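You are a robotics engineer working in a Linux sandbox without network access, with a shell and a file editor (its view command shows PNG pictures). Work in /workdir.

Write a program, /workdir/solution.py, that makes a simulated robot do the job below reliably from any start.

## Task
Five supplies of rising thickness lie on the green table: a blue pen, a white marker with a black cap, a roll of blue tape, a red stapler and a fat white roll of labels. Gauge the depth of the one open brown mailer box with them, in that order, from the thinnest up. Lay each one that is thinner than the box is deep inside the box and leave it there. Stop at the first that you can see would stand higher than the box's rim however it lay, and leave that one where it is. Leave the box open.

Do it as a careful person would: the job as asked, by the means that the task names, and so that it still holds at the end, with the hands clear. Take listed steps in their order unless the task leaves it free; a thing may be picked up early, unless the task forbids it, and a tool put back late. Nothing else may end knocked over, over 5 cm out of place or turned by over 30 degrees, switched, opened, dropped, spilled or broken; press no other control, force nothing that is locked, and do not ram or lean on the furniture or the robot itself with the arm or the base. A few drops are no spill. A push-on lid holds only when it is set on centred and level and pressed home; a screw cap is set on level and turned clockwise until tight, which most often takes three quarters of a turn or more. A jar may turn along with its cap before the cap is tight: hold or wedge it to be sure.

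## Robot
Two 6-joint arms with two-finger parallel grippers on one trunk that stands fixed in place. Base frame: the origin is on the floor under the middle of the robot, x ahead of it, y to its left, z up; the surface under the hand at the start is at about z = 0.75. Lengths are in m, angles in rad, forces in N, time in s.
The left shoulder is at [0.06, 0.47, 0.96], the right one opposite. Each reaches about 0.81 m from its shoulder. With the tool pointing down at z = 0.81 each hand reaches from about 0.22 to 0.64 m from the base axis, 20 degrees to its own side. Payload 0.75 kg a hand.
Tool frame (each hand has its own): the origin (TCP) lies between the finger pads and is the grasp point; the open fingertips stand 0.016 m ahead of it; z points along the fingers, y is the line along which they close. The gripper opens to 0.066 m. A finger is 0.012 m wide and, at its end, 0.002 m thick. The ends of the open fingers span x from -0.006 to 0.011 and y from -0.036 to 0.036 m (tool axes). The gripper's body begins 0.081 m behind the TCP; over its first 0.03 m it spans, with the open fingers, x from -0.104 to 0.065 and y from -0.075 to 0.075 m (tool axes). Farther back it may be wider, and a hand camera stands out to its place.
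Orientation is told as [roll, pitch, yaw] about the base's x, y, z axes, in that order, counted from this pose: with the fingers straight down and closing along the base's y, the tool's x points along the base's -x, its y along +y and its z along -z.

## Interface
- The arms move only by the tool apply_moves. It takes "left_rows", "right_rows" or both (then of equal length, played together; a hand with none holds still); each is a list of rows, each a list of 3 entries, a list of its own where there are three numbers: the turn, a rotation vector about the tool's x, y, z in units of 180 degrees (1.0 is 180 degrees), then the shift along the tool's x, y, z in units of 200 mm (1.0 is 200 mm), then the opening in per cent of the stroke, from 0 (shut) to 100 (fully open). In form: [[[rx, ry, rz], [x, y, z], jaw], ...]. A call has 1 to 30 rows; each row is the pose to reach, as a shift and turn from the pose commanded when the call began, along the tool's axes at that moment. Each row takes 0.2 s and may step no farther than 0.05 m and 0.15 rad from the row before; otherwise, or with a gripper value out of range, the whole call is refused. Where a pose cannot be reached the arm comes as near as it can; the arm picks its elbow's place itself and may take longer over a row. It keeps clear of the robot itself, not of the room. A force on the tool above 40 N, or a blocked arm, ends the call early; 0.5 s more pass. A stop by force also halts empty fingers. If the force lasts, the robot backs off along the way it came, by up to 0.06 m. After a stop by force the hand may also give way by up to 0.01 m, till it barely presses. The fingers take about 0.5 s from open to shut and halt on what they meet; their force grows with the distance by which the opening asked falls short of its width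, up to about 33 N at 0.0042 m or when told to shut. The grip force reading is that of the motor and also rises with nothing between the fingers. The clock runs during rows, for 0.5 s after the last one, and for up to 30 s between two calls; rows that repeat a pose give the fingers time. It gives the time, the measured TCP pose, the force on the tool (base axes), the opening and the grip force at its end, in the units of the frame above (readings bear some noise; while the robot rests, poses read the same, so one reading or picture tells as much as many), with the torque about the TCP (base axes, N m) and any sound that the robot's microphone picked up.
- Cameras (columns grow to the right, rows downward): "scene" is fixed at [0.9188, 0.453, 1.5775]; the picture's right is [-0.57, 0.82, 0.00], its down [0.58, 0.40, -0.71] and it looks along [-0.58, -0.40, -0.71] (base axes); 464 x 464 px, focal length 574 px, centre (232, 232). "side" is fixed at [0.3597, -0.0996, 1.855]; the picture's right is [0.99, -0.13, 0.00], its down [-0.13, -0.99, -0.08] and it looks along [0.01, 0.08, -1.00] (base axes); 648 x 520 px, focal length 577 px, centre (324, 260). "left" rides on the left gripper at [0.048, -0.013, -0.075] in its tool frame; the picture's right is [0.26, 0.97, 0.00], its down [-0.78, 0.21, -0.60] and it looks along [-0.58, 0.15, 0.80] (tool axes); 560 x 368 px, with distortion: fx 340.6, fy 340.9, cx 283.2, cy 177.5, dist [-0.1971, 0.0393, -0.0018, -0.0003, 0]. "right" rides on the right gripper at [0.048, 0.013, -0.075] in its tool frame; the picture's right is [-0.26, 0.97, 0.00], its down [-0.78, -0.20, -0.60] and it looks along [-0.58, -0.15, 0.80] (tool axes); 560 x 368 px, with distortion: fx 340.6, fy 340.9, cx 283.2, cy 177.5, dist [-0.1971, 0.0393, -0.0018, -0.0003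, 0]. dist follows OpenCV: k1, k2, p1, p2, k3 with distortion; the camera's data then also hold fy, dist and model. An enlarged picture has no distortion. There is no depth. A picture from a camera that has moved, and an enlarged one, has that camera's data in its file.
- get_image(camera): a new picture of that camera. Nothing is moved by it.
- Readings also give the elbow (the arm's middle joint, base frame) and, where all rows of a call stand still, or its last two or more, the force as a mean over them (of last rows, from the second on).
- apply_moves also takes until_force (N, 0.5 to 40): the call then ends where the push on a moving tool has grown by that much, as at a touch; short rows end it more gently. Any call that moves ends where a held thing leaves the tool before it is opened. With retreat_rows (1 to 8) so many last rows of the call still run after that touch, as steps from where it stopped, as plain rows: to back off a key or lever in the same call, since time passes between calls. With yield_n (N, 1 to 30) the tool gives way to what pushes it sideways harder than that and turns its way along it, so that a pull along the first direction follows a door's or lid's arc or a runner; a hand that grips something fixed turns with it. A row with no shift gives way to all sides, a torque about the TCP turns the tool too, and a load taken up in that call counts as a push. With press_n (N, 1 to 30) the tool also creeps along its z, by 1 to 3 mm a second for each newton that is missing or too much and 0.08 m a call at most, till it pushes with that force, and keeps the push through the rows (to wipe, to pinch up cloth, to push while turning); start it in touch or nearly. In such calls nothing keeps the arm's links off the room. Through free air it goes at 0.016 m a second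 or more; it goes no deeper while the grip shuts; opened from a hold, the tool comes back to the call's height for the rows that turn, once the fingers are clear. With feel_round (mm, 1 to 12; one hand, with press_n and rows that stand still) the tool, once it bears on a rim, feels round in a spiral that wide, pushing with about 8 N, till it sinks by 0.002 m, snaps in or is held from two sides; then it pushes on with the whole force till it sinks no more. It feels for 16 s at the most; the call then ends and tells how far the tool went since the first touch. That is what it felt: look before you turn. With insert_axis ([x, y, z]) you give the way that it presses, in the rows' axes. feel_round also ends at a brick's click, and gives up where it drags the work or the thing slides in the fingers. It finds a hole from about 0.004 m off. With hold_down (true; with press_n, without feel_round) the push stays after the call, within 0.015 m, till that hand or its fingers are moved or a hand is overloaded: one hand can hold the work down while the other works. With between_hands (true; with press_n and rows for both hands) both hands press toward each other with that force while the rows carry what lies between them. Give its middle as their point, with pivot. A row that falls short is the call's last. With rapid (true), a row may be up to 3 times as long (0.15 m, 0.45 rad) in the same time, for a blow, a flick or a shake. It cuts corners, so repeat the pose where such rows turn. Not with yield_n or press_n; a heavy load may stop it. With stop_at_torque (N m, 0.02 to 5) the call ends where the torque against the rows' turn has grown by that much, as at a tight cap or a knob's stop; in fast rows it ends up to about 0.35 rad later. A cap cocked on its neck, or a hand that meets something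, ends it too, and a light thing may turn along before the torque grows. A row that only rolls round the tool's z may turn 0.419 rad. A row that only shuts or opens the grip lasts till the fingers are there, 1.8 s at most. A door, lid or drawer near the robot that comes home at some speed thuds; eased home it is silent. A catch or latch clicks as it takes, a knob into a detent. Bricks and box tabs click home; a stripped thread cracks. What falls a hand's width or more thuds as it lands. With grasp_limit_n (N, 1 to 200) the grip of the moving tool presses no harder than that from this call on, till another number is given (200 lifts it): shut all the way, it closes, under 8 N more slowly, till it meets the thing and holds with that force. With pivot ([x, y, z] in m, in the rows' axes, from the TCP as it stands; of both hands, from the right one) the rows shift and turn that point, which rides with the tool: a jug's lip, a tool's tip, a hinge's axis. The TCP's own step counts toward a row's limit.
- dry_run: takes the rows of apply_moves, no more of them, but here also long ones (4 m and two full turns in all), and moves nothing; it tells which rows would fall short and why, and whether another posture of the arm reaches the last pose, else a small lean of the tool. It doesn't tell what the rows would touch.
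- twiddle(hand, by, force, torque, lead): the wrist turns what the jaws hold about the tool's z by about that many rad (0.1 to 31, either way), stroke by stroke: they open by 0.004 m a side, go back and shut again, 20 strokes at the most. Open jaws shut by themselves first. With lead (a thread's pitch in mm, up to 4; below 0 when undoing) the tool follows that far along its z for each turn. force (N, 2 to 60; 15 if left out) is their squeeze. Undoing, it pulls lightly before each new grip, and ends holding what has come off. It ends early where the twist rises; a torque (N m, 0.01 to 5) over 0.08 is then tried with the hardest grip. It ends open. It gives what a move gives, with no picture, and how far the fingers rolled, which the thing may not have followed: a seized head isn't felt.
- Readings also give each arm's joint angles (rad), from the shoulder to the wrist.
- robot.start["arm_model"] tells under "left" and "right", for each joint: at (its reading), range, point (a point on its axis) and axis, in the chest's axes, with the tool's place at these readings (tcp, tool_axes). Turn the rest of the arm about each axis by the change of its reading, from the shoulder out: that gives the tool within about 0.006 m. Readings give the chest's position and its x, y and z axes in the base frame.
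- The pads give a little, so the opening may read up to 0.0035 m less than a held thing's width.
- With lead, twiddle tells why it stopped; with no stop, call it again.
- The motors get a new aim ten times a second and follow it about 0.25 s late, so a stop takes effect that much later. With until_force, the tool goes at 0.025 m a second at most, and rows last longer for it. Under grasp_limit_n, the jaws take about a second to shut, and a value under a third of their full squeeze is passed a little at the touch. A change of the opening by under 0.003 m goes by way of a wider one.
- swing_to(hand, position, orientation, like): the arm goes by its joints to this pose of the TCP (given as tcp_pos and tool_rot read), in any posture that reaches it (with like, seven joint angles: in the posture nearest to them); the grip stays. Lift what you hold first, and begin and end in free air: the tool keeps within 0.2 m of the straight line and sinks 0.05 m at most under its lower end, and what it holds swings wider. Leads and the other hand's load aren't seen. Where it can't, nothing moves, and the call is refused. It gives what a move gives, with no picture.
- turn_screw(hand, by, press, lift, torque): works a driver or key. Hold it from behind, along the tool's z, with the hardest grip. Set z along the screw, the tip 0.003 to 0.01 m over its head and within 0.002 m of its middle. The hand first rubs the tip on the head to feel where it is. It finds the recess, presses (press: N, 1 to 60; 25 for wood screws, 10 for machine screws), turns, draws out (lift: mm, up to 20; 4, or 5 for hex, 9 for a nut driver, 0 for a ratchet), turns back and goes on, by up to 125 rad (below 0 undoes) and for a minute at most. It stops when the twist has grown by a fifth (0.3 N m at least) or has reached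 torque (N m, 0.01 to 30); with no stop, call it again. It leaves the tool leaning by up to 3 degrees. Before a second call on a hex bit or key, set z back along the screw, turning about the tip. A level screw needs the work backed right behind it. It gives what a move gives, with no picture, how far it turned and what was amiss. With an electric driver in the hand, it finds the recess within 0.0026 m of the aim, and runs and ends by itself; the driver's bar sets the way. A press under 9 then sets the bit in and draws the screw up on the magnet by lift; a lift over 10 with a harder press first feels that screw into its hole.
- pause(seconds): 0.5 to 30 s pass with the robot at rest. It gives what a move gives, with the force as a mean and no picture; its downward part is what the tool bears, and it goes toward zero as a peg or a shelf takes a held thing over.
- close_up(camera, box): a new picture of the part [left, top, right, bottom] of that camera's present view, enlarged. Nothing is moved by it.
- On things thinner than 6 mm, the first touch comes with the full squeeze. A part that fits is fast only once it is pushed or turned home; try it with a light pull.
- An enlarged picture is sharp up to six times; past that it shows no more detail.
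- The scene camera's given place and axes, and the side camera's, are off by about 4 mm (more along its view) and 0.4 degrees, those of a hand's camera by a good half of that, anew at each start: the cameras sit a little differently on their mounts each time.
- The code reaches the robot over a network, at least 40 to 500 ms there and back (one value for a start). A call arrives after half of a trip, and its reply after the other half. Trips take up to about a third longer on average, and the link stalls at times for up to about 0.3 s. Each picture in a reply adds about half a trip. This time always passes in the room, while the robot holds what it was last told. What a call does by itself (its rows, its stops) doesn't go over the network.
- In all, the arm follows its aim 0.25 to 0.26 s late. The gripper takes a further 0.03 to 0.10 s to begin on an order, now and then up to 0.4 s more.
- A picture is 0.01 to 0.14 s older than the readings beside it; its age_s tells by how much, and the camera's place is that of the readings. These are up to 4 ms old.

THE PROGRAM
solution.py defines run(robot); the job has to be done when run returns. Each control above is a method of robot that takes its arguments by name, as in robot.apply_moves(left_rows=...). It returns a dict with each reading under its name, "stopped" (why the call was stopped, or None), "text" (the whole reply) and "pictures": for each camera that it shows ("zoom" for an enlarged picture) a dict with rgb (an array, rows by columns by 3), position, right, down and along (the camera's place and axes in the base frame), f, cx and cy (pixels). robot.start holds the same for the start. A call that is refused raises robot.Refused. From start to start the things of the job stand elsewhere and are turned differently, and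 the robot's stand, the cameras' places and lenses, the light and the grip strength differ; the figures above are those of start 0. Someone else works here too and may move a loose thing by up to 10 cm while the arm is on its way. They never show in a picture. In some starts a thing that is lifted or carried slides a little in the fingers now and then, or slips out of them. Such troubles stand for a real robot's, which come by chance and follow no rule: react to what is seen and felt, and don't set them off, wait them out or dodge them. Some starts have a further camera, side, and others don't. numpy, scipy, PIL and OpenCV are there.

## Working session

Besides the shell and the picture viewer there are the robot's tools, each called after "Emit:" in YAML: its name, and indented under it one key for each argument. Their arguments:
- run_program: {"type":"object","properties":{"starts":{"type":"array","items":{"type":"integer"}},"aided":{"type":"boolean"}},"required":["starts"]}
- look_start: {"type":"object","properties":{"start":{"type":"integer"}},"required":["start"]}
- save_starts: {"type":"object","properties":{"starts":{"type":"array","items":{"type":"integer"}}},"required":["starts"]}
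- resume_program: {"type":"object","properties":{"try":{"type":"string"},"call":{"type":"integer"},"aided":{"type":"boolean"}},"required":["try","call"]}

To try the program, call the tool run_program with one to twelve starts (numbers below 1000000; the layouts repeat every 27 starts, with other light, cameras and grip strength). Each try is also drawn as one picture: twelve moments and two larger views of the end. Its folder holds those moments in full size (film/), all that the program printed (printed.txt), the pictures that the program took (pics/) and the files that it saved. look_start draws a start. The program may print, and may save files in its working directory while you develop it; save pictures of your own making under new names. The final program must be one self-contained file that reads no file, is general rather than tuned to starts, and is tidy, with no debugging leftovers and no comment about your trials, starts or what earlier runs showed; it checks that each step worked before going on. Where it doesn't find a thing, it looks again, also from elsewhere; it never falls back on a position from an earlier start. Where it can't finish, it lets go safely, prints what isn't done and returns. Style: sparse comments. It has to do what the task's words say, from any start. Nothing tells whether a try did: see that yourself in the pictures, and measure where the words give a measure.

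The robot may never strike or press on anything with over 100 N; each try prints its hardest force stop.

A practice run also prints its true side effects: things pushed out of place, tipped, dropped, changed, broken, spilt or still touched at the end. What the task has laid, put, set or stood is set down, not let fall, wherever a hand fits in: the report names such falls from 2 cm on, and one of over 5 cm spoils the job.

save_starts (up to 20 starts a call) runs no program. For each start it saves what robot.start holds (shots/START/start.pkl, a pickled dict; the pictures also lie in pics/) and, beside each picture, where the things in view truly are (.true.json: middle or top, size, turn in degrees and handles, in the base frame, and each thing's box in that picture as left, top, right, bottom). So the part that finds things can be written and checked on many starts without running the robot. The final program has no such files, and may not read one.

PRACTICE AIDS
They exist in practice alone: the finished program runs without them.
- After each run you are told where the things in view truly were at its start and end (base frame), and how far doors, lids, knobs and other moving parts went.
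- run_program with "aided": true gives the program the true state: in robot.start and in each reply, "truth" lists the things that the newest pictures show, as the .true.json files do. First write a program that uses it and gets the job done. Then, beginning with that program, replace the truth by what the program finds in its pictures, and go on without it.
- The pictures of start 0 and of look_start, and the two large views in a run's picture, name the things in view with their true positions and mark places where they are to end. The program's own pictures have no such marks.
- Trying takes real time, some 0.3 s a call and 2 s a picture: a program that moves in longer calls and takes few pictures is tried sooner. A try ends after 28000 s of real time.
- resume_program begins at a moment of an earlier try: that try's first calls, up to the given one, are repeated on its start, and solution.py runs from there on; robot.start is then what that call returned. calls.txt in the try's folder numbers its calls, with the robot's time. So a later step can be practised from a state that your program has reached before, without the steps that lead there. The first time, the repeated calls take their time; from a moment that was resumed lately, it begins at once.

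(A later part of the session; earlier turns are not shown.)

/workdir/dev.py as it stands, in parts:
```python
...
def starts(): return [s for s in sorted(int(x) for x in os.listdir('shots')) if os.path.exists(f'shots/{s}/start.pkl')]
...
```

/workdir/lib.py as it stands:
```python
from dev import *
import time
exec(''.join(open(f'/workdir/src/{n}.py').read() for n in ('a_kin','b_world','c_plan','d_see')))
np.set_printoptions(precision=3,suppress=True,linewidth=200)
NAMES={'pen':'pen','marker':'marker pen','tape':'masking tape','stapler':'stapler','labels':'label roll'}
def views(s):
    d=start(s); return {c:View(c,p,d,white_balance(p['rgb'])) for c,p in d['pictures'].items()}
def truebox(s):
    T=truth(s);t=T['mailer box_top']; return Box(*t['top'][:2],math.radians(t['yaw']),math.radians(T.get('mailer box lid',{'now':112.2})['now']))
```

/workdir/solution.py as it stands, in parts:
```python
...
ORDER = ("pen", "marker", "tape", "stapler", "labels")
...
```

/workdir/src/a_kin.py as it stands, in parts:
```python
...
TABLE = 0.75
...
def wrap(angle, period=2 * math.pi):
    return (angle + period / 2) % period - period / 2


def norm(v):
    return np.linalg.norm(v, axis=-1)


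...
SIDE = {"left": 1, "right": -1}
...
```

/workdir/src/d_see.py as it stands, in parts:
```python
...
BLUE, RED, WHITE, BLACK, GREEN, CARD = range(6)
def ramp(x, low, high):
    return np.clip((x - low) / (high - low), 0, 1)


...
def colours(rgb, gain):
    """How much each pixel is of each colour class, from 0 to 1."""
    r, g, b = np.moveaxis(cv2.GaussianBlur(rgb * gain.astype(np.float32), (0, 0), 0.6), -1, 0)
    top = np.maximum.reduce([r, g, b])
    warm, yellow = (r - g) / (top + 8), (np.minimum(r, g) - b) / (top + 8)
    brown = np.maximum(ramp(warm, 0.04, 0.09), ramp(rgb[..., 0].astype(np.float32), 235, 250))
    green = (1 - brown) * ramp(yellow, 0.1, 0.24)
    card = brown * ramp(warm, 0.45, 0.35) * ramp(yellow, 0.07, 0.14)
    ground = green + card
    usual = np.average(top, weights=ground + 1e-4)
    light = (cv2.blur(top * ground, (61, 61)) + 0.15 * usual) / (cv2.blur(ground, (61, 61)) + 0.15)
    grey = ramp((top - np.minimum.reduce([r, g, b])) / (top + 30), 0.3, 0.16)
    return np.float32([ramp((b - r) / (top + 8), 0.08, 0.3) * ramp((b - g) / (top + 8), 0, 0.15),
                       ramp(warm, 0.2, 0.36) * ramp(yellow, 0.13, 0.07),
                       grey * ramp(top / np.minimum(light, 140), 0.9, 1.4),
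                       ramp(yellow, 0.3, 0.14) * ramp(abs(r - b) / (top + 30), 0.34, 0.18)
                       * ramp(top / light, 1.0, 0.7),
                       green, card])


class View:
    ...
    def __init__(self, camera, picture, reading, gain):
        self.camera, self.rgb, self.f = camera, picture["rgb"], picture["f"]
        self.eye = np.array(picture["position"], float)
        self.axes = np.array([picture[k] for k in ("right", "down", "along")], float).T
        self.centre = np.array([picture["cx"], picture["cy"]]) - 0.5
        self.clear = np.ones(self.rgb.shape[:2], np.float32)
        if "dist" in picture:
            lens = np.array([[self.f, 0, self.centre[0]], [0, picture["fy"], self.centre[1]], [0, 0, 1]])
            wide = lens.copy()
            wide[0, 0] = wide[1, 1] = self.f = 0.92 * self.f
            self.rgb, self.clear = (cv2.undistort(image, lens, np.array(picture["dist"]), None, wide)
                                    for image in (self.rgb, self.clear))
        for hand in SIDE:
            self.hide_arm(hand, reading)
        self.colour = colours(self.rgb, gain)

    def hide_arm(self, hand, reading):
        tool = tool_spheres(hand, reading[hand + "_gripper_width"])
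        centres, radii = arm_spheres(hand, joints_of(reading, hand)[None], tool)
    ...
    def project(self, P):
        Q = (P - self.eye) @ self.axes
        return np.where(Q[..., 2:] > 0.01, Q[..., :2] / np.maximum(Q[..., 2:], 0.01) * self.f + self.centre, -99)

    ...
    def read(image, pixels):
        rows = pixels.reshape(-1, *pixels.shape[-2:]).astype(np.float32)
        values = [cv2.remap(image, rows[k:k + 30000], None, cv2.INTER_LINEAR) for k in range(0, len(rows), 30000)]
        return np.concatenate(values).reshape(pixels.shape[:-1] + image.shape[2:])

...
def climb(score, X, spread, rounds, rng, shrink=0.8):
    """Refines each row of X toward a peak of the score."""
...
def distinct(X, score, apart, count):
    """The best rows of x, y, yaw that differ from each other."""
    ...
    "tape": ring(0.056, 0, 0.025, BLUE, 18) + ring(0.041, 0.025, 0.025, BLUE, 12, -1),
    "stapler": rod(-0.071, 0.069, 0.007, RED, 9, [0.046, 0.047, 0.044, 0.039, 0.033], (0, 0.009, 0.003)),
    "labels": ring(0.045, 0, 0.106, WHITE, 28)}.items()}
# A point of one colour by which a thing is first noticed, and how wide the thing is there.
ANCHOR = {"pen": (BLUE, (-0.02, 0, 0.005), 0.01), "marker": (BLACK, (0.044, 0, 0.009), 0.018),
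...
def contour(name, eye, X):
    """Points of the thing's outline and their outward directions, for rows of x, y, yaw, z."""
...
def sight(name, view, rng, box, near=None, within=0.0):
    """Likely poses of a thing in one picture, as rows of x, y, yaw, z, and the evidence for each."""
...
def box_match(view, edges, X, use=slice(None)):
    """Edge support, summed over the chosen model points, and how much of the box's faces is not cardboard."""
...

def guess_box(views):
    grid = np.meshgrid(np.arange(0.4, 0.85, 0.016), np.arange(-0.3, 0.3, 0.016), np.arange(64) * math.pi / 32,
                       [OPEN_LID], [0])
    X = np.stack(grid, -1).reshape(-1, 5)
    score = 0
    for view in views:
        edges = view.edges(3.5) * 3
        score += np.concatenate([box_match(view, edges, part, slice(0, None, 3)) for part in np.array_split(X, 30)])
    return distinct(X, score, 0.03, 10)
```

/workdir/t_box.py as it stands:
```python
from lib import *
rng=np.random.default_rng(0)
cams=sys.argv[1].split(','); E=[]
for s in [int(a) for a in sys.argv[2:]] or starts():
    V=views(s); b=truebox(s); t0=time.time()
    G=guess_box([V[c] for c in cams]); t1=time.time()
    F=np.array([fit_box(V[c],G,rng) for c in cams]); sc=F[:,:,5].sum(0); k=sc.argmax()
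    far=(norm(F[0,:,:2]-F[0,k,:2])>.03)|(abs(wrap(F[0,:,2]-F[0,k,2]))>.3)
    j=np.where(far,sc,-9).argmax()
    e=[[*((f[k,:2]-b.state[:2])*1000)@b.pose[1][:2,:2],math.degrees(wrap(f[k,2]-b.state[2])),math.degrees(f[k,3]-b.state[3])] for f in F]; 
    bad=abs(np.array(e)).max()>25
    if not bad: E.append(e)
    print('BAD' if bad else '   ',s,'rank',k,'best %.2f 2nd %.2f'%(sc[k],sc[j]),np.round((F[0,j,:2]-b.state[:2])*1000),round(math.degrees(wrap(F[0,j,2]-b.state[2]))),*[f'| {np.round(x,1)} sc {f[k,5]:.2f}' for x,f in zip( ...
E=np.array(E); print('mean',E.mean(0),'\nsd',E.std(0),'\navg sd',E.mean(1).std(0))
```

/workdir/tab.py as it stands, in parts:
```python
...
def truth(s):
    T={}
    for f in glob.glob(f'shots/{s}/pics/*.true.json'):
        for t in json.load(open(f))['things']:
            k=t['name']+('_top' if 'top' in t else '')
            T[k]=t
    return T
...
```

```bash
cd /workdir && python - <<'E'
p='/workdir/src/d_see.py'; s=open(p).read()
i=s.index('def guess_box')
s=s[:i]+'''def guess_box(views, rng):
    def scorer(blur, gain, use):
        edges = [view.edges(blur) * gain for view in views]
        return lambda X: sum(box_match(view, e, X, use) for view, e in zip(views, edges))

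    grid = np.meshgrid(np.arange(0.4, 0.85, 0.016), np.arange(-0.3, 0.3, 0.016), np.arange(64) * math.pi / 32,
                       [OPEN_LID], [0])
    X = np.stack(grid, -1).reshape(-1, 5)
    X = distinct(X, np.concatenate(list(map(scorer(3.5, 3, slice(0, None, 3)), np.array_split(X, 30)))), 0.025, 80)
    X, score = climb(scorer(1.5, 1, slice(None)), X, np.array([0.01, 0.01, 0.05, 0, 0]), 8, rng)
    return distinct(X, score, 0.012, 12)
'''
open(p,'w').write(s)
E
sed -i 's/guess_box(\[V\[c\] for c in cams\])/guess_box([V[c] for c in cams],rng)/' t_box.py
cat > t_things.py <<'E'
from lib import *
rng=np.random.default_rng(0)
rows=[]
for s in [int(a) for a in sys.argv[1:]] or starts():
    V=views(s); b=truebox(s); T=truth(s)
    for name in ORDER:
        t=T.get(NAMES[name]); line=f'{s:7d} {name:8s}'; t0=time.time()
        for c,v in V.items():
            X,sc=sight(name,v,rng,b)
            if t is None: line+=f' | {c} no truth {sc[:1]}'; continue
            good=norm(X[:,:2]-t['centre'][:2])<(.03 if c in SIDE else .025)
            if name in('pen','marker'): good&=abs(wrap(X[:,2]-math.radians(t['yaw'])))<.3
            g=sc[good].max() if good.any() else -1; f=sc[~good].max() if (~good).any() else -1
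            e=X[good][0] if good.any() else np.full(4,np.nan)
            rows.append((s,name,c,g,f,(e[:2]-t['centre'][:2])*1000,math.degrees(wrap(e[2]-math.radians(t['yaw']))),X[~good][:1]))
            line+=f' | {c} {g:5.2f} {f:5.2f}'
        print(line,'%.1fs'%(time.time()-t0),flush=True)
pickle.dump(rows,open('v/things.pkl','wb'))
E
(OMP_NUM_THREADS=1 python t_box.py scene > v/o2.txt & OMP_NUM_THREADS=1 python t_things.py > v/o1.txt; wait); cut -c1-100 v/o2.txt | grep -v "^   .*rank [0-1]"; head -40 v/o1.txt
cat > a_things.py <<'E'
from lib import *
R=pickle.load(open('v/things.pkl','rb'))
for name in ORDER:
    for c in ('side','scene','left','right'):
        r=[x for x in R if x[1]==name and x[2]==c]; g=np.array([x[3] for x in r]); f=np.array([x[4] for x in r]); e=np.array([[*x[5],x[6]] for x in r if x[3]>.5]).reshape(-1,3)
        if name=='stapler': fl=(abs(e[:,2])>90).sum(); e[:,2]=wrap(e[:,2],180)
        print(f'{name:8s}{c:6s} true pct',np.round(np.percentile(g,[5,25,50,75,95]),2),'false top',np.round(np.sort(f)[::-1][:4],2),[x[0] for x in sorted(r,key=lambda x:-x[4])[:3]],'err',np.round(e.mean(0),1) if len(e) else '',np.round(e.std(0),1) if len(e) else '',fl if name=='stapler' else '')
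E
python a_things.py
```

```text
    1 rank 4 best 0.39 2nd 0.33 [ 12. -35.] 0 | [-10.1   1.3  -1.   -0.1] sc 0.39
    2 rank 4 best 0.44 2nd 0.27 [ 1. -6.] 179 | [ 8.6 -4.2  0.7 -0.2] sc 0.44
    3 rank 9 best 0.55 2nd 0.33 [-0.  8.] 179 | [ 7.1  2.1 -0.4 -0.3] sc 0.55
    5 rank 2 best 0.54 2nd 0.21 [41. 71.] 3 | [-12.4   1.4   0.6   0.1] sc 0.54
    6 rank 2 best 0.61 2nd 0.35 [  2. 280.] -1 | [-5.1 -8.   0.3 -1.2] sc 0.61
    7 rank 4 best 0.48 2nd 0.31 [-10.  77.] -1 | [ -2.6 -10.2  -0.5  -2.5] sc 0.48
    8 rank 8 best 0.38 2nd 0.23 [-25.  25.] -91 | [-1.1 -4.6 -0.9  1.4] sc 0.38
    9 rank 3 best 0.50 2nd 0.33 [ -5. -14.] -180 | [-2.   6.6 -0.4  0. ] sc 0.50
    10 rank 4 best 0.40 2nd 0.19 [ 15. -53.] 86 | [10.4 -3.9 -0.   0. ] sc 0.40
    15 rank 7 best 0.52 2nd 0.29 [-1. -1.] -178 | [ 2.9  1.   0.9 -0.2] sc 0.52
    16 rank 2 best 0.55 2nd 0.21 [-33. -24.] 90 | [ 7.2  7.6  0.5 -0.3] sc 0.55
    18 rank 2 best 0.30 2nd 0.23 [-62. -15.] 3 | [-13.4  -7.5   0.6   0.5] sc 0.30
    19 rank 4 best 0.31 2nd 0.23 [44.  1.] 0 | [-0.1 -3.8  0.3  0.2] sc 0.31
    22 rank 3 best 0.50 2nd 0.33 [-30. -14.] 90 | [6.4 1.  0.1 0.2] sc 0.50
    23 rank 9 best 0.30 2nd 0.30 [ -37. -298.] -1 | [7.5 2.8 0.5 0.6] sc 0.30
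    25 rank 4 best 0.44 2nd 0.29 [ -2. -10.] -179 | [-9.6  4.4 -0.1  0.4] sc 0.44
    27 rank 2 best 0.47 2nd 0.27 [-11.  88.] -1 | [-1.7 -0.9 -1.3  2.4] sc 0.47
    30 rank 2 best 0.56 2nd 0.37 [ 3. 16.] -180 | [16.4 -0.8  0.3  0.7] sc 0.56
    31 rank 7 best 0.42 2nd 0.28 [-10.   5.] 178 | [ 1.6 -8.9 -1.5  0.1] sc 0.42
    32 rank 2 best 0.47 2nd 0.13 [-50. -72.] 2 | [ -2.2 -10.    1.4   0.2] sc 0.47
    35 rank 3 best 0.41 2nd 0.22 [10. 70.] -1 | [ 7.7  1.3  0.4 -0.2] sc 0.41
    36 rank 9 best 0.59 2nd 0.36 [3. 8.] 180 | [ 7.8 -1.7 -0.5 -0.2] sc 0.59
    39 rank 4 best 0.37 2nd 0.20 [37.  1.] 94 | [ 3.8 -0.9  0.8  0.2] sc 0.37
    7777 rank 6 best 0.56 2nd 0.28 [ -6. -75.] -1 | [  7.1 -11.6   1.1  -0.2] sc 0.56
    20011 rank 4 best 0.45 2nd 0.26 [ 12. -54.] 0 | [ -8.5 -11.   -1.   -2.2] sc 0.45
    56789 rank 4 best 0.41 2nd 0.27 [-6.  4.] -180 | [ 7.3 -2.9 -0.2  1.3] sc 0.41
    70001 rank 5 best 0.53 2nd 0.32 [-5. -6.] -179 | [-1.6  2.6 -0.4  0.2] sc 0.53
    88888 rank 3 best 0.42 2nd 0.34 [-5. -8.] 180 | [-5.1  4.4  0.5 -0.6] sc 0.42
    100003 rank 9 best 0.52 2nd 0.23 [-27. -32.] 88 | [ 6.3  1.7 -0.4 -0.6] sc 0.52
    678902 rank 4 best 0.47 2nd 0.20 [-8. -6.] -180 | [ 6.   3.9 -0.1 -0. ] sc 0.47
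    789013 rank 8 best 0.54 2nd 0.31 [ 9. -7.] -179 | [ 8.2 -4.2  1.2  0.5] sc 0.54
mean [[ 1.824 -1.207  0.015 -0.03 ]] 
sd [[6.856 5.464 0.759 0.967]] 
avg sd [6.856 5.464 0.759 0.967]
      0 pen      | scene  0.92  0.61 | right -1.00  0.05 | left -1.00  0.18 | side -1.00  0.21 0.5s
      0 marker   | scene  0.72  0.21 | right -1.00  0.12 | left -1.00  0.16 | side  0.57  0.11 0.9s
      0 tape     | scene  0.99 -1.00 | right -1.00 -0.00 | left  0.86  0.02 | side  0.55  0.03 0.5s
      0 stapler  | scene  0.87  0.61 | right -1.00 -0.02 | left -1.00 -1.00 | side -1.00  0.01 0.1s
      0 labels   | scene  0.34  0.27 | right -1.00  0.07 | left -1.00  0.21 | side  0.19  0.15 0.1s
      1 pen      | scene  0.82  0.56 | right -1.00  0.08 | left -1.00  0.15 | side  0.95  0.72 0.4s
      1 marker   | scene  0.59  0.33 | right -1.00  0.16 | left -1.00  0.16 | side  0.49  0.12 0.9s
      1 tape     | scene  0.96  0.00 | right -1.00  0.01 | left  0.07  0.02 | side  0.33  0.09 0.5s
      1 stapler  | scene  0.62  0.49 | right  0.33  0.13 | left -1.00 -1.00 | side  0.28  0.15 0.1s
      1 labels   | scene -1.00  0.10 | right -1.00  0.23 | left -1.00  0.06 | side  0.49  0.19 0.1s
      2 pen      | scene  0.83  0.43 | right -1.00  0.06 | left  0.89  0.58 | side  0.91  0.58 0.6s
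      2 marker   | scene  0.68  0.41 | right  0.31  0.13 | left  0.28  0.21 | side  0.29  0.09 0.8s
      2 tape     | scene  1.00 -1.00 | right -1.00  0.00 | left  0.57  0.01 | side  0.86  0.04 0.5s
      2 stapler  | scene  0.42  0.28 | right  0.20  0.20 | left -1.00 -1.00 | side  0.67  0.30 0.1s
      2 labels   | scene  0.56  0.18 | right -1.00  0.09 | left -1.00  0.07 | side  0.19  0.16 0.1s
      3 pen      | scene  0.82  0.56 | right -1.00  0.02 | left  0.93  0.56 | side  0.95  0.69 0.5s
      3 marker   | scene  0.47  0.46 | right  0.62  0.18 | left  0.14  0.11 | side -1.00  0.07 0.8s
      3 tape     | scene  1.00 -0.17 | right -1.00  0.04 | left  0.75 -0.02 | side  0.19 -0.03 0.4s
      3 stapler  | scene  0.66  0.34 | right  0.47  0.40 | left -1.00 -1.00 | side  0.44  0.28 0.1s
      3 labels   | scene -1.00  0.13 | right  0.19  0.14 | left -1.00  0.13 | side  0.08  0.20 0.2s
      4 pen      | scene  0.91  0.62 | right  0.55  0.35 | left -1.00  0.14 | side  0.87  0.59 0.5s
      4 marker   | scene  0.75  0.13 | right -1.00  0.11 | left -1.00  0.05 | side -1.00  0.14 0.8s
      4 tape     | scene  0.99  0.00 | right -1.00  0.03 | left  0.03  0.10 | side  1.00  0.01 0.4s
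      4 stapler  | scene  0.80 -1.00 | right  0.60  0.35 | left -1.00 -1.00 | side  0.80  0.36 0.1s
      4 labels   | scene -1.00  0.29 | right -1.00  0.12 | left -1.00  0.10 | side  0.44  0.12 0.1s
      5 pen      | scene  0.79  0.46 | right -1.00  0.01 | left -1.00  0.08 | side  0.91  0.61 0.4s
      5 marker   | scene  0.63  0.41 | right  0.26  0.18 | left -1.00  0.10 | side  0.63  0.11 0.7s
      5 tape     | scene  0.99 -0.12 | right -1.00 -0.00 | left  0.62  0.04 | side  0.62  0.00 0.4s
      5 stapler  | scene  0.70  0.34 | right  0.58  0.22 | left -1.00 -1.00 | side  0.78  0.37 0.1s
      5 labels   | scene  0.40  0.01 | right  0.36  0.01 | left -1.00  0.16 | side -1.00  0.18 0.1s
      6 pen      | scene  0.93  0.59 | right -1.00  0.00 | left -1.00  0.11 | side  0.38  0.30 0.4s
      6 marker   | scene  0.71  0.09 | right -1.00  0.22 | left -1.00  0.13 | side  0.82  0.14 0.8s
      6 tape     | scene  0.95  0.00 | right -1.00  0.02 | left  0.86  0.00 | side  0.65  0.02 0.4s
      6 stapler  | scene  0.88  0.57 | right  0.86  0.44 | left -1.00 -1.00 | side  0.61  0.24 0.1s
      6 labels   | scene  0.67  0.10 | right -1.00  0.06 | left -1.00  0.10 | side  0.67  0.15 0.1s
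      7 pen      | scene  0.82  0.66 | right -1.00  0.00 | left  0.91  0.57 | side  0.06  0.10 0.4s
      7 marker   | scene  0.58  0.22 | right -1.00  0.11 | left -1.00  0.16 | side  0.66  0.13 0.8s
      7 tape     | scene  0.96 -0.12 | right -1.00 -0.00 | left  0.98  0.07 | side  0.62  0.03 0.4s
      7 stapler  | scene  0.80  0.32 | right  0.23  0.13 | left -1.00 -1.00 | side  0.40  0.12 0.1s
      7 labels   | scene  0.97  0.17 | right  0.27  0.09 | left -1.00  0.13 | side -1.00  0.10 0.1s
pen     side   true pct [0.15 0.68 0.89 0.92 0.95] false top [0.72 0.69 0.64 0.63] [1, 3, 33] err [0.4 0.4 0. ] [3.8 4.  0.6] 
pen     scene  true pct [0.33 0.65 0.8  0.86 0.92] false top [0.66 0.66 0.66 0.66] [28, 678902, 7] err [-0.9 -0.  -0.2] [6.7 7.  1. ] 
pen     left   true pct [-1.   -1.   -1.    0.77  0.93] false top [0.79 0.67 0.61 0.61] [456790, 7777, 17] err [4.4 1.7 0.4] [10.1 10.3  2.5] 
pen     right  true pct [-1.   -1.   -1.   -1.    0.78] false top [0.7  0.62 0.59 0.59] [17, 70001, 14] err [ 8.  -9.8  1.1] [4.7 9.  1.2] 
marker  side   true pct [-1.    0.28  0.46  0.63  0.81] false top [0.36 0.3  0.3  0.22] [39, 456790, 27] err [ 0.7  0.3 -1.5] [3.8 4.9 1.9] 
marker  scene  true pct [-1.    0.55  0.64  0.73  0.86] false top [0.54 0.46 0.46 0.43] [30, 567891, 3] err [-0.1  0.1 -0.9] [5.5 6.6 1.2] 
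marker  left   true pct [-1.   -1.   -1.   -1.    0.29] false top [0.28 0.25 0.21 0.2 ] [29, 36, 2] err   
marker  right  true pct [-1.   -1.   -1.    0.17  0.37] false top [0.62 0.5  0.43 0.39] [30, 9, 56789] err [-17.1   7.5  -2.8] [11.7  4.2  1.5] 
tape    side   true pct [0.22 0.53 0.76 0.98 1.  ] false top [0.11 0.1  0.09 0.09] [789013, 100003, 33333] err [ -0.    0.5 -35.3] [ 3.4  3.8 98.4] 
tape    scene  true pct [0.48 0.78 0.98 1.   1.  ] false top [0.07 0.06 0.04 0.03] [678902, 30, 20] err [ -0.7  -0.9 -22.2] [  6.    6.9 103.8] 
tape    left   true pct [-1.    0.47  0.65  0.86  0.98] false top [0.85 0.79 0.74 0.59] [456790, 36, 33] err [-0.4 -1.9 -8.6] [ 13.3  10.6 111.3] 
tape    right  true pct [-1. -1. -1. -1. -1.] false top [0.06 0.04 0.04 0.04] [17, 20011, 25] err   
stapler side   true pct [-1.    0.42  0.58  0.75  0.86] false top [0.48 0.47 0.47 0.43] [27, 18, 26] err [-0.7  1.   0.2] [3.9 4.9 2.1] 7
stapler scene  true pct [-0.04  0.61  0.72  0.82  0.9 ] false top [0.81 0.77 0.71 0.61] [24, 10, 39] err [-2.9 -1.3 -0.1] [7.1 8.3 7.5] 11
stapler left   true pct [-1. -1. -1. -1. -1.] false top [-1 -1 -1 -1] [0, 1, 2] err   0
stapler right  true pct [-1.    0.07  0.34  0.49  0.65] false top [0.48 0.47 0.44 0.43] [29, 901235, 6] err [ 1.4  3.9 -1.7] [ 9.1 12.8  3.6] 8
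labels  side   true pct [-1.   -1.    0.21  0.5   0.69] false top [0.28 0.26 0.25 0.25] [567891, 56789, 9] err [ 1.4 -3.8 90. ] [2.9 4.4 0. ] 
labels  scene  true pct [-1.   -1.    0.4   0.67  0.83] false top [0.46 0.34 0.29 0.29] [39, 234567, 789013] err [ 1.   1.7 90. ] [5.4 7.5 0. ] 
labels  left   true pct [-1. -1. -1. -1. -1.] false top [0.29 0.24 0.24 0.23] [56789, 9, 33] err   
labels  right  true pct [-1.   -1.   -1.   -1.    0.28] false top [0.5  0.26 0.23 0.2 ] [45002, 9, 1] err   
```

```bash
cd /workdir && cat >> lib.py <<'E'
def drawfit(name,v,x,size=330,label='',cls=True):
    P,out=contour(name,v.eye,x[None]); uv=v.project(P[0]); c=(uv.min(0)+uv.max(0))/2; h=max(np.ptp(uv,axis=0).max()*.7,25); k=size/2/h
    M=np.array([[k,0,size/2-k*c[0]],[0,k,size/2-k*c[1]]]); w=lambda im:cv2.warpAffine(im,M,(size,size),flags=cv2.INTER_LINEAR)
    pal=np.array([(255,60,0),(0,0,255),(255,255,255),(200,0,200),(0,110,0),(0,90,130)],float)
    a=w((v.rgb[:,:,::-1]*(.6+.4*v.clear[...,None])).astype(np.uint8)); b=w(np.einsum('khw,kc->hwc',v.colour,pal).clip(0,255).astype(np.uint8))
    for im in(a,b):
        for p in uv: cv2.circle(im,tuple(((p-c)*k+size/2).round().astype(int).tolist()),2,(0,255,255),-1)
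    cv2.putText(a,label,(4,14),0,.5,(255,255,0),1)
    return [a,b] if cls else [a]
E
cat > v_things.py <<'E'
from lib import *
rng=np.random.default_rng(0); ims=[]
name=sys.argv[1]
for a in sys.argv[2:]:
    s,c=a.split(':'); s=int(s); v=views(s)[c]; b=truebox(s); t=truth(s)[NAMES[name]]
    X,sc=sight(name,v,rng,b)
    x=X[0] if len(X) else np.array([*t['centre'][:2],math.radians(t['yaw']),TABLE])
    d=norm(x[:2]-t['centre'][:2])
    if d>.06: x=np.array([*t['centre'][:2],math.radians(t['yaw']),TABLE])
    ims+=drawfit(name,v,x,label=f'{a} {sc[:1]} d={d*1000:.0f} {math.degrees(wrap(x[2]-math.radians(t["yaw"]))):.0f}')
cv2.imwrite(f'v/{name}.png',grid(ims,6))
E
python v_things.py marker 0:scene 1:scene 1:side 3:scene 5:side 6:side 30:scene 3:right 9:side; python v_things.py stapler 0:scene 1:scene 2:scene 24:scene 10:scene 39:scene 5:side 18:side 6:right;  python v_things.py labels 0:scene 2:side 3:side 4:side 5:scene 9:side 18:scene 17:side 20:side; python - <<'E'
import cv2,numpy as np
cv2.imwrite('/workdir/v/a.png',np.vstack([cv2.imread(f'/workdir/v/{n}.png') for n in('marker','stapler')]))
E
```

```text
Traceback (most recent call last):
  File "/workdir/v_things.py", line 5, in <module>
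    s,c=a.split(':'); s=int(s); v=views(s)[c]; b=truebox(s); t=truth(s)[NAMES[name]]
                                                               ~~~~~~~~^^^^^^^^^^^^^
KeyError: 'label roll'
```

View /workdir/v/a.png

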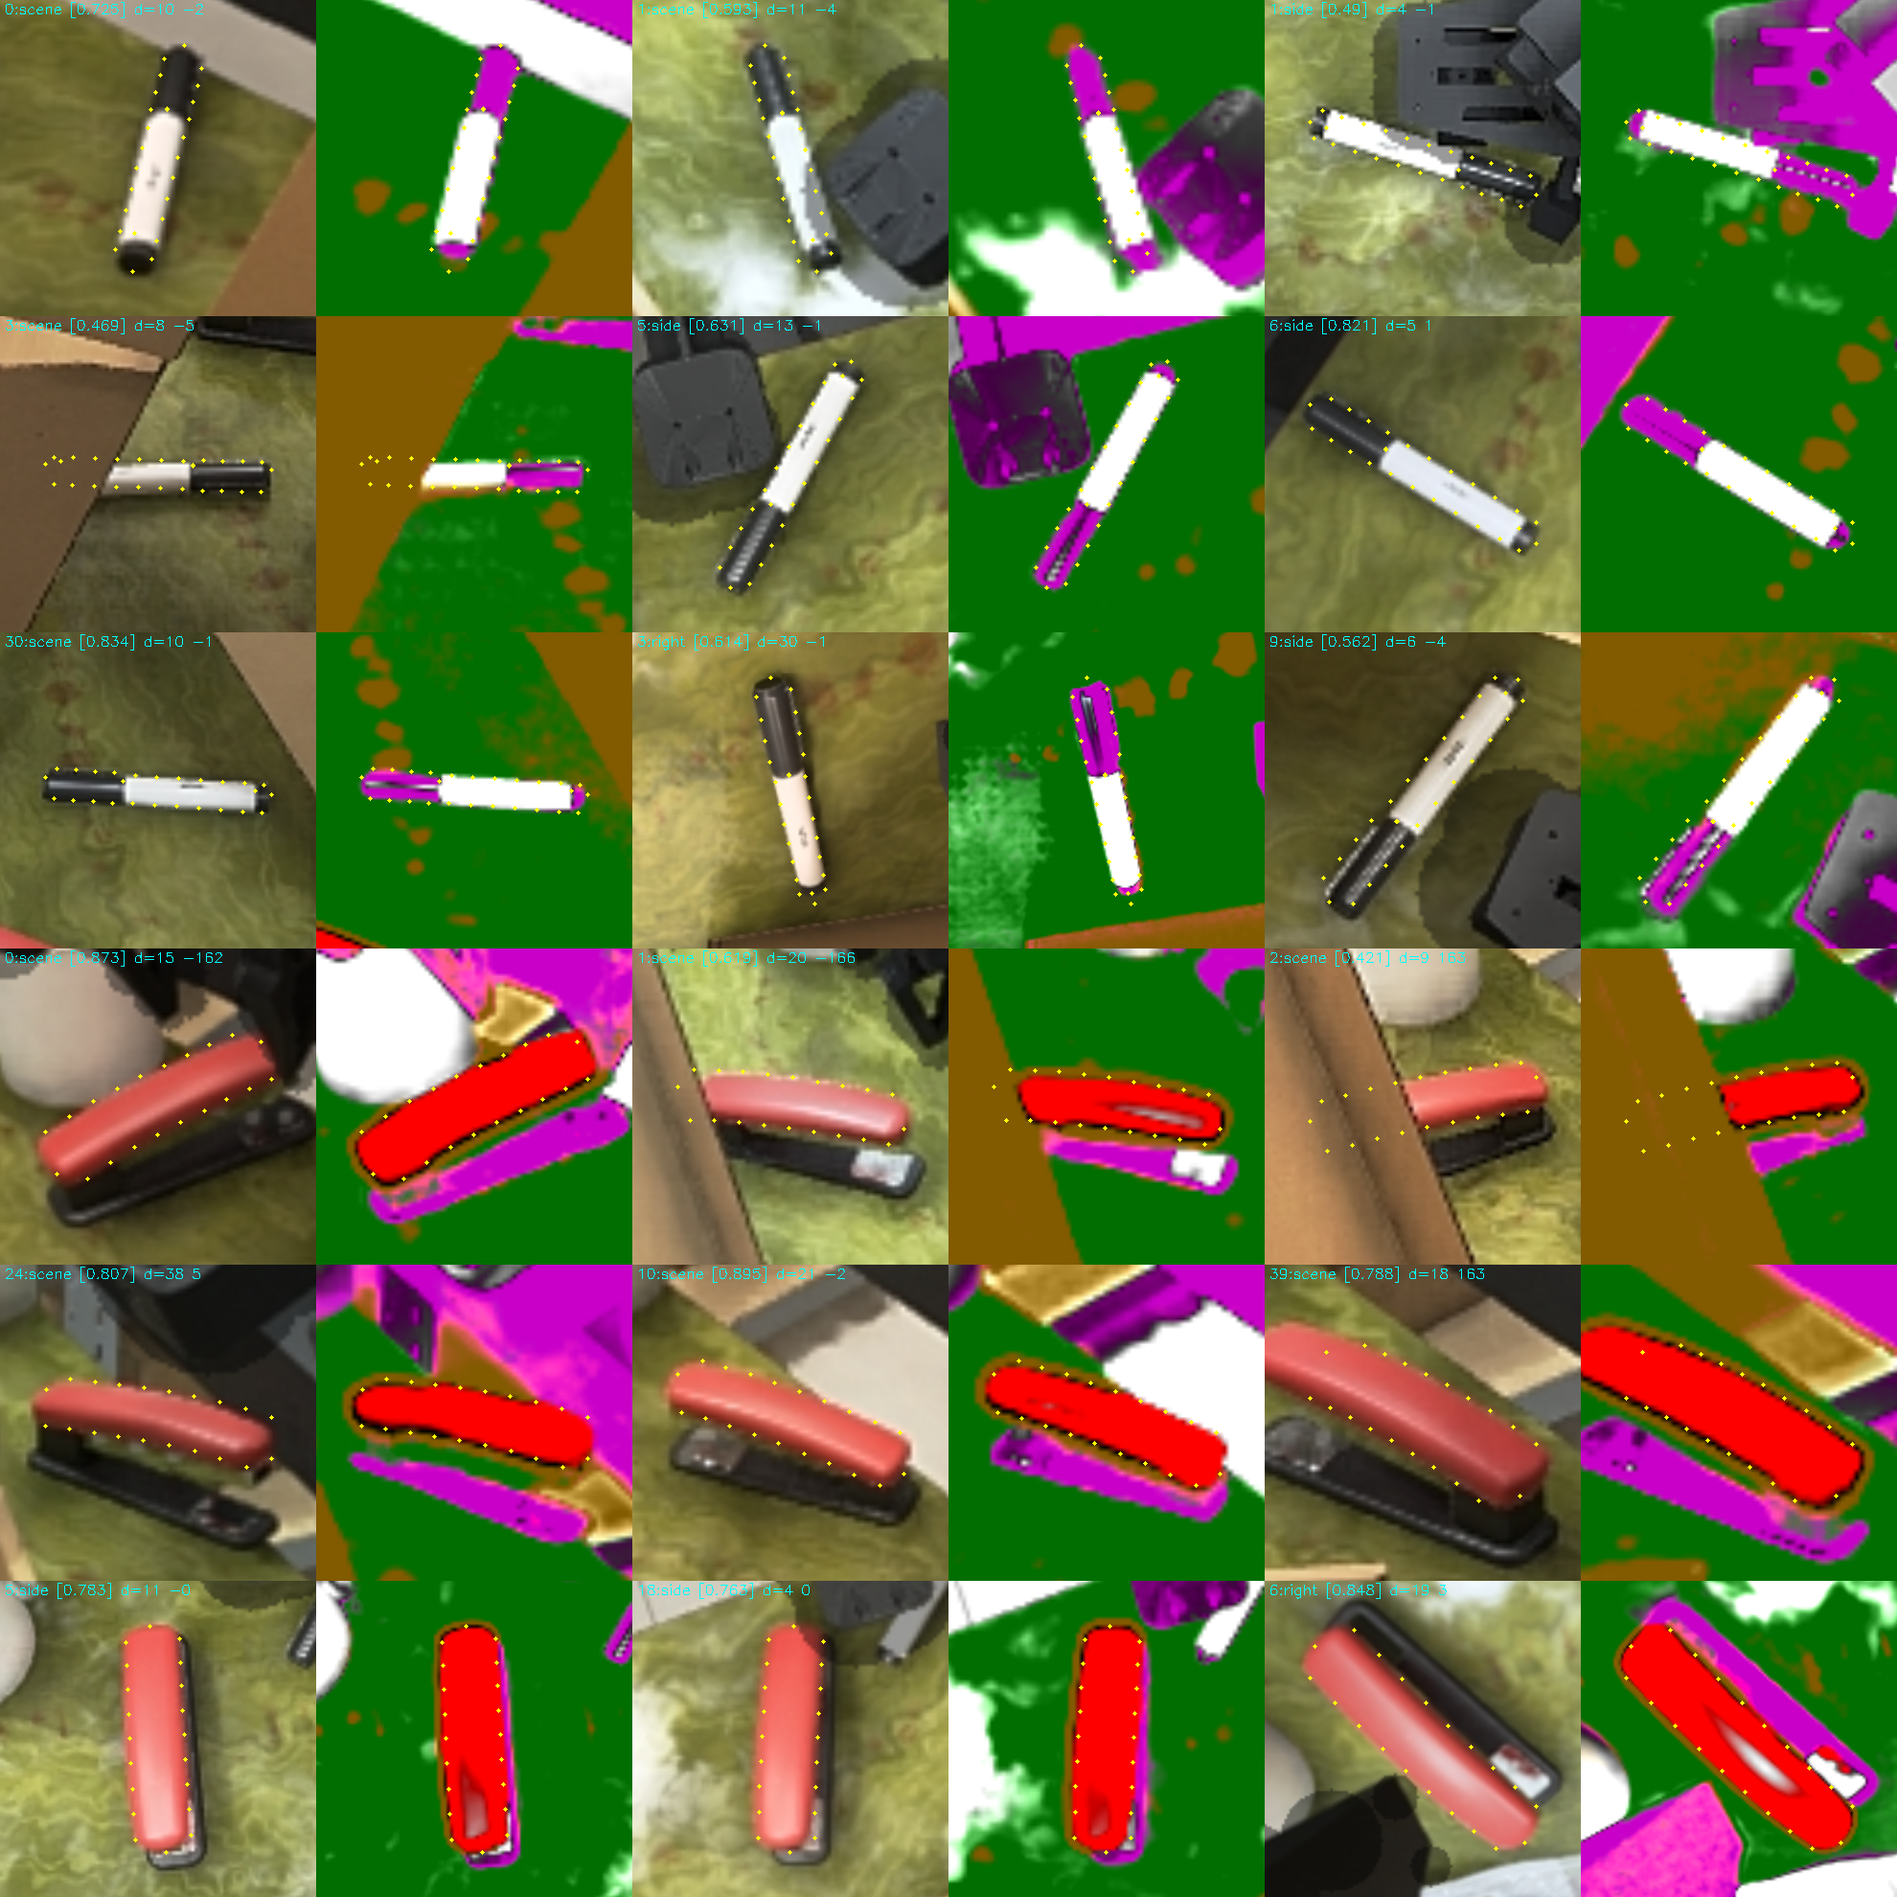

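View /workdir/v/labels.png

```text
The path /workdir/v/labels.png does not exist. Please provide a valid path.
```

```bash
cd /workdir && python - <<'E'
p='/workdir/src/d_see.py'; s=open(p).read()
s=s.replace("ramp(warm, 0.2, 0.36) * ramp(yellow, 0.13, 0.07)","ramp(warm, 0.14, 0.3) * ramp(yellow, 0.12, 0.06)")
s=s.replace('''        self.colour = colours(self.rgb, gain)
''','''        self.colour = colours(self.rgb, gain)
        gleam = np.ones([int(np.clip(0.005 * self.f / (self.eye[2] - TABLE), 3, 15)) | 1] * 2)
        self.colour[BLACK] = cv2.morphologyEx(self.colour[BLACK], cv2.MORPH_CLOSE, gleam)
''')
s=s.replace('''(0, 0.009, 0.003)),
''','''(0, 0.009, 0.003))
    + [(x, 0, 0.004, -1, 0, 0, 0, 0, -1, 0, 0.018, 0.003, 0, BLACK, 1) for x in (-0.06, -0.04, 0, 0.04, 0.06)],
''')
open(p,'w').write(s)
p='/workdir/t_things.py'; s=open(p).read()
s=s.replace("f=sc[~good].max() if (~good).any() else -1","far=norm(X[:,:2]-t['centre'][:2])>.06; f=sc[far].max() if far.any() else -1")
s=s.replace("(.03 if c in SIDE else .025)",".04").replace("X[~good][:1]","X[far][:1]")
open(p,'w').write(s)
E
(OMP_NUM_THREADS=1 python t_things.py > v/o1.txt; python a_things.py) ; grep labels v/o1.txt | head -30; python v_things.py labels 0:scene 2:side 3:side 4:side 5:scene 9:side 17:side 20:side 25:side 1:scene 4:scene 3:scene
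```

```text
pen     side   true pct [0.17 0.68 0.89 0.93 0.95] false top [0.38 0.37 0.35 0.31] [1, 3, 27] err [0.5 0.3 0. ] [3.4 3.9 0.5] 
pen     scene  true pct [0.34 0.66 0.79 0.85 0.92] false top [0.62 0.51 0.47 0.42] [234567, 901235, 30] err [-0.9 -0.  -0.2] [6.7 7.  1. ] 
pen     left   true pct [-1.   -1.   -1.    0.79  0.93] false top [0.37 0.33 0.33 0.29] [345679, 456790, 7] err [4.4 1.7 0.3] [10.1 10.2  2.5] 
pen     right  true pct [-1.   -1.   -1.   -1.    0.78] false top [0.6  0.59 0.43 0.24] [678902, 14, 17] err [ 8.1 -9.7  1. ] [5.2 8.4 1.2] 
marker  side   true pct [-1.    0.34  0.52  0.74  0.89] false top [0.31 0.23 0.23 0.22] [27, 456790, 789013] err [ 0.3 -0.2 -0.9] [3.9 4.8 0.8] 
marker  scene  true pct [-1.    0.59  0.7   0.78  0.89] false top [0.46 0.4  0.36 0.33] [3, 37, 18] err [-0.2 -0.3 -0.9] [5.6 6.9 1.3] 
marker  left   true pct [-1.   -1.   -1.   -1.    0.32] false top [0.19 0.18 0.16 0.16] [345679, 36, 1] err   
marker  right  true pct [-1.   -1.   -1.    0.22  0.55] false top [0.33 0.28 0.25 0.25] [36, 901235, 45002] err [-0.7 -2.8 -0.5] [26.7 11.8  1.3] 
tape    side   true pct [0.22 0.53 0.76 0.98 1.  ] false top [0.11 0.09 0.09 0.09] [789013, 33333, 1] err [ -0.    0.5 -35.3] [ 3.4  3.8 98.4] 
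tape    scene  true pct [0.48 0.78 0.98 1.   1.  ] false top [0.07 0.06 0.04 0.03] [678902, 30, 20] err [ -0.7  -0.9 -22.2] [  6.    7.  103.8] 
tape    left   true pct [-1.    0.49  0.68  0.85  0.98] false top [0.08 0.08 0.08 0.08] [7777, 13, 45002] err [-0.7 -2.7 -6.1] [ 13.3  11.5 111. ] 
tape    right  true pct [-1. -1. -1. -1. -1.] false top [0.04 0.04 0.04 0.04] [17, 20011, 25] err   
stapler side   true pct [-0.25  0.35  0.47  0.63  0.7 ] false top [0.1  0.07 0.06 0.03] [36, 39, 7] err [-0.8  1.2 -0. ] [3.5 4.8 1.1] 4
stapler scene  true pct [0.31 0.55 0.63 0.72 0.83] false top [ 0.29  0.18  0.01 -0.03] [14, 2, 28] err [-3.9 -2.  -0.1] [6.6 9.9 1.4] 0
stapler left   true pct [-1. -1. -1. -1. -1.] false top [ 0.05 -1.   -1.   -1.  ] [0, 1, 2] err   0
stapler right  true pct [-1.    0.18  0.35  0.47  0.66] false top [0.35 0.29 0.23 0.23] [18, 36, 2] err [ 2.9  5.4 -0. ] [ 8.2 12.4  1.3] 0
labels  side   true pct [-1.   -1.    0.21  0.5   0.69] false top [0.28 0.26 0.25 0.25] [567891, 56789, 9] err [ 1.5 -3.7 90. ] [2.9 4.4 0. ] 
labels  scene  true pct [-1.    0.04  0.43  0.67  0.83] false top [0.29 0.29 0.29 0.27] [789013, 14, 4] err [ 1.   1.6 90. ] [5.4 7.5 0. ] 
labels  left   true pct [-1. -1. -1. -1. -1.] false top [0.29 0.23 0.23 0.22] [56789, 32, 9] err   
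labels  right  true pct [-1.   -1.   -1.   -1.    0.27] false top [0.26 0.23 0.15 0.15] [9, 1, 36] err   
      0 labels   | scene  0.34  0.27 | right -1.00  0.07 | left -1.00  0.21 | side  0.19  0.15 0.1s
      1 labels   | scene -1.00  0.10 | right -1.00  0.23 | left -1.00  0.06 | side  0.49  0.20 0.1s
      2 labels   | scene  0.56  0.18 | right -1.00  0.09 | left -1.00  0.07 | side  0.19  0.16 0.1s
      3 labels   | scene -1.00  0.13 | right  0.19  0.14 | left -1.00  0.13 | side  0.08  0.19 0.2s
      4 labels   | scene -1.00  0.29 | right -1.00  0.05 | left -1.00  0.10 | side  0.44  0.12 0.1s
      5 labels   | scene  0.40  0.01 | right  0.36 -0.08 | left -1.00  0.16 | side -1.00  0.18 0.1s
      6 labels   | scene  0.67  0.10 | right -1.00  0.07 | left -1.00  0.10 | side  0.67  0.15 0.2s
      7 labels   | scene  0.97  0.17 | right  0.27  0.09 | left -1.00  0.13 | side -1.00  0.10 0.1s
      8 labels   | scene  0.57  0.11 | right -1.00  0.00 | left -1.00  0.15 | side -1.00  0.23 0.1s
      9 labels   | scene  0.04  0.17 | right -1.00  0.26 | left -1.00  0.23 | side -1.00  0.25 0.1s
     10 labels   | scene -1.00  0.26 | right -1.00  0.07 | left -1.00  0.09 | side  0.16  0.10 0.1s
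     12 labels   | scene  0.71  0.18 | right -1.00  0.07 | left -1.00  0.10 | side -1.00  0.16 0.1s
     13 labels   | scene  0.52  0.08 | right -1.00  0.01 | left -1.00  0.05 | side -1.00  0.16 0.1s
     14 labels   | scene -1.00  0.29 | right -1.00  0.07 | left -1.00  0.15 | side -1.00  0.16 0.1s
     15 labels   | scene  0.24  0.09 | right -1.00  0.03 | left -1.00  0.11 | side  0.24  0.14 0.1s
     16 labels   | scene  0.47  0.16 | right -1.00  0.03 | left -1.00  0.14 | side -1.00  0.18 0.1s
     17 labels   | scene no truth [0.218] | right no truth [0.255] | left no truth [0.163] | side no truth [0.132] 0.1s
     18 labels   | scene  0.60  0.23 | right  0.17  0.05 | left -1.00  0.11 | side  0.21  0.14 0.1s
     19 labels   | scene  0.45  0.25 | right -1.00  0.05 | left -1.00  0.20 | side  0.50  0.05 0.1s
     20 labels   | scene  0.74  0.18 | right -1.00  0.07 | left -1.00  0.10 | side  0.17  0.12 0.1s
     21 labels   | scene -1.00  0.01 | right -1.00  0.06 | left -1.00  0.11 | side  0.52  0.18 0.1s
     22 labels   | scene -1.00  0.07 | right -1.00  0.08 | left -1.00  0.09 | side -1.00  0.19 0.1s
     23 labels   | scene -0.03  0.09 | right -1.00  0.07 | left -1.00  0.10 | side  0.60  0.05 0.1s
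     24 labels   | scene -1.00  0.16 | right -1.00  0.13 | left -1.00  0.08 | side -1.00  0.06 0.1s
     25 labels   | scene no truth [0.538] | right no truth [0.22] | left no truth [0.112] | side no truth [0.314] 0.1s
     26 labels   | scene  0.32  0.11 | right -1.00  0.09 | left -1.00  0.10 | side  0.17  0.21 0.1s
     27 labels   | scene  0.83  0.12 | right -1.00  0.06 | left -1.00  0.20 | side -1.00  0.18 0.1s
     28 labels   | scene no truth [0.581] | right no truth [0.099] | left no truth [0.08] | side no truth [0.449] 0.1s
     29 labels   | scene  0.16  0.04 | right -1.00  0.07 | left -1.00  0.11 | side  0.31  0.10 0.1s
     30 labels   | scene  0.87  0.07 | right  0.19  0.06 | left -1.00  0.10 | side  0.49  0.10 0.1sTraceback (most recent call last):
  File "/workdir/v_things.py", line 5, in <module>
    s,c=a.split(':'); s=int(s); v=views(s)[c]; b=truebox(s); t=truth(s)[NAMES[name]]
                                                               ~~~~~~~~^^^^^^^^^^^^^
KeyError: 'label roll'
```

View /workdir/v/labels.png

```text
The path /workdir/v/labels.png does not exist. Please provide a valid path.
```

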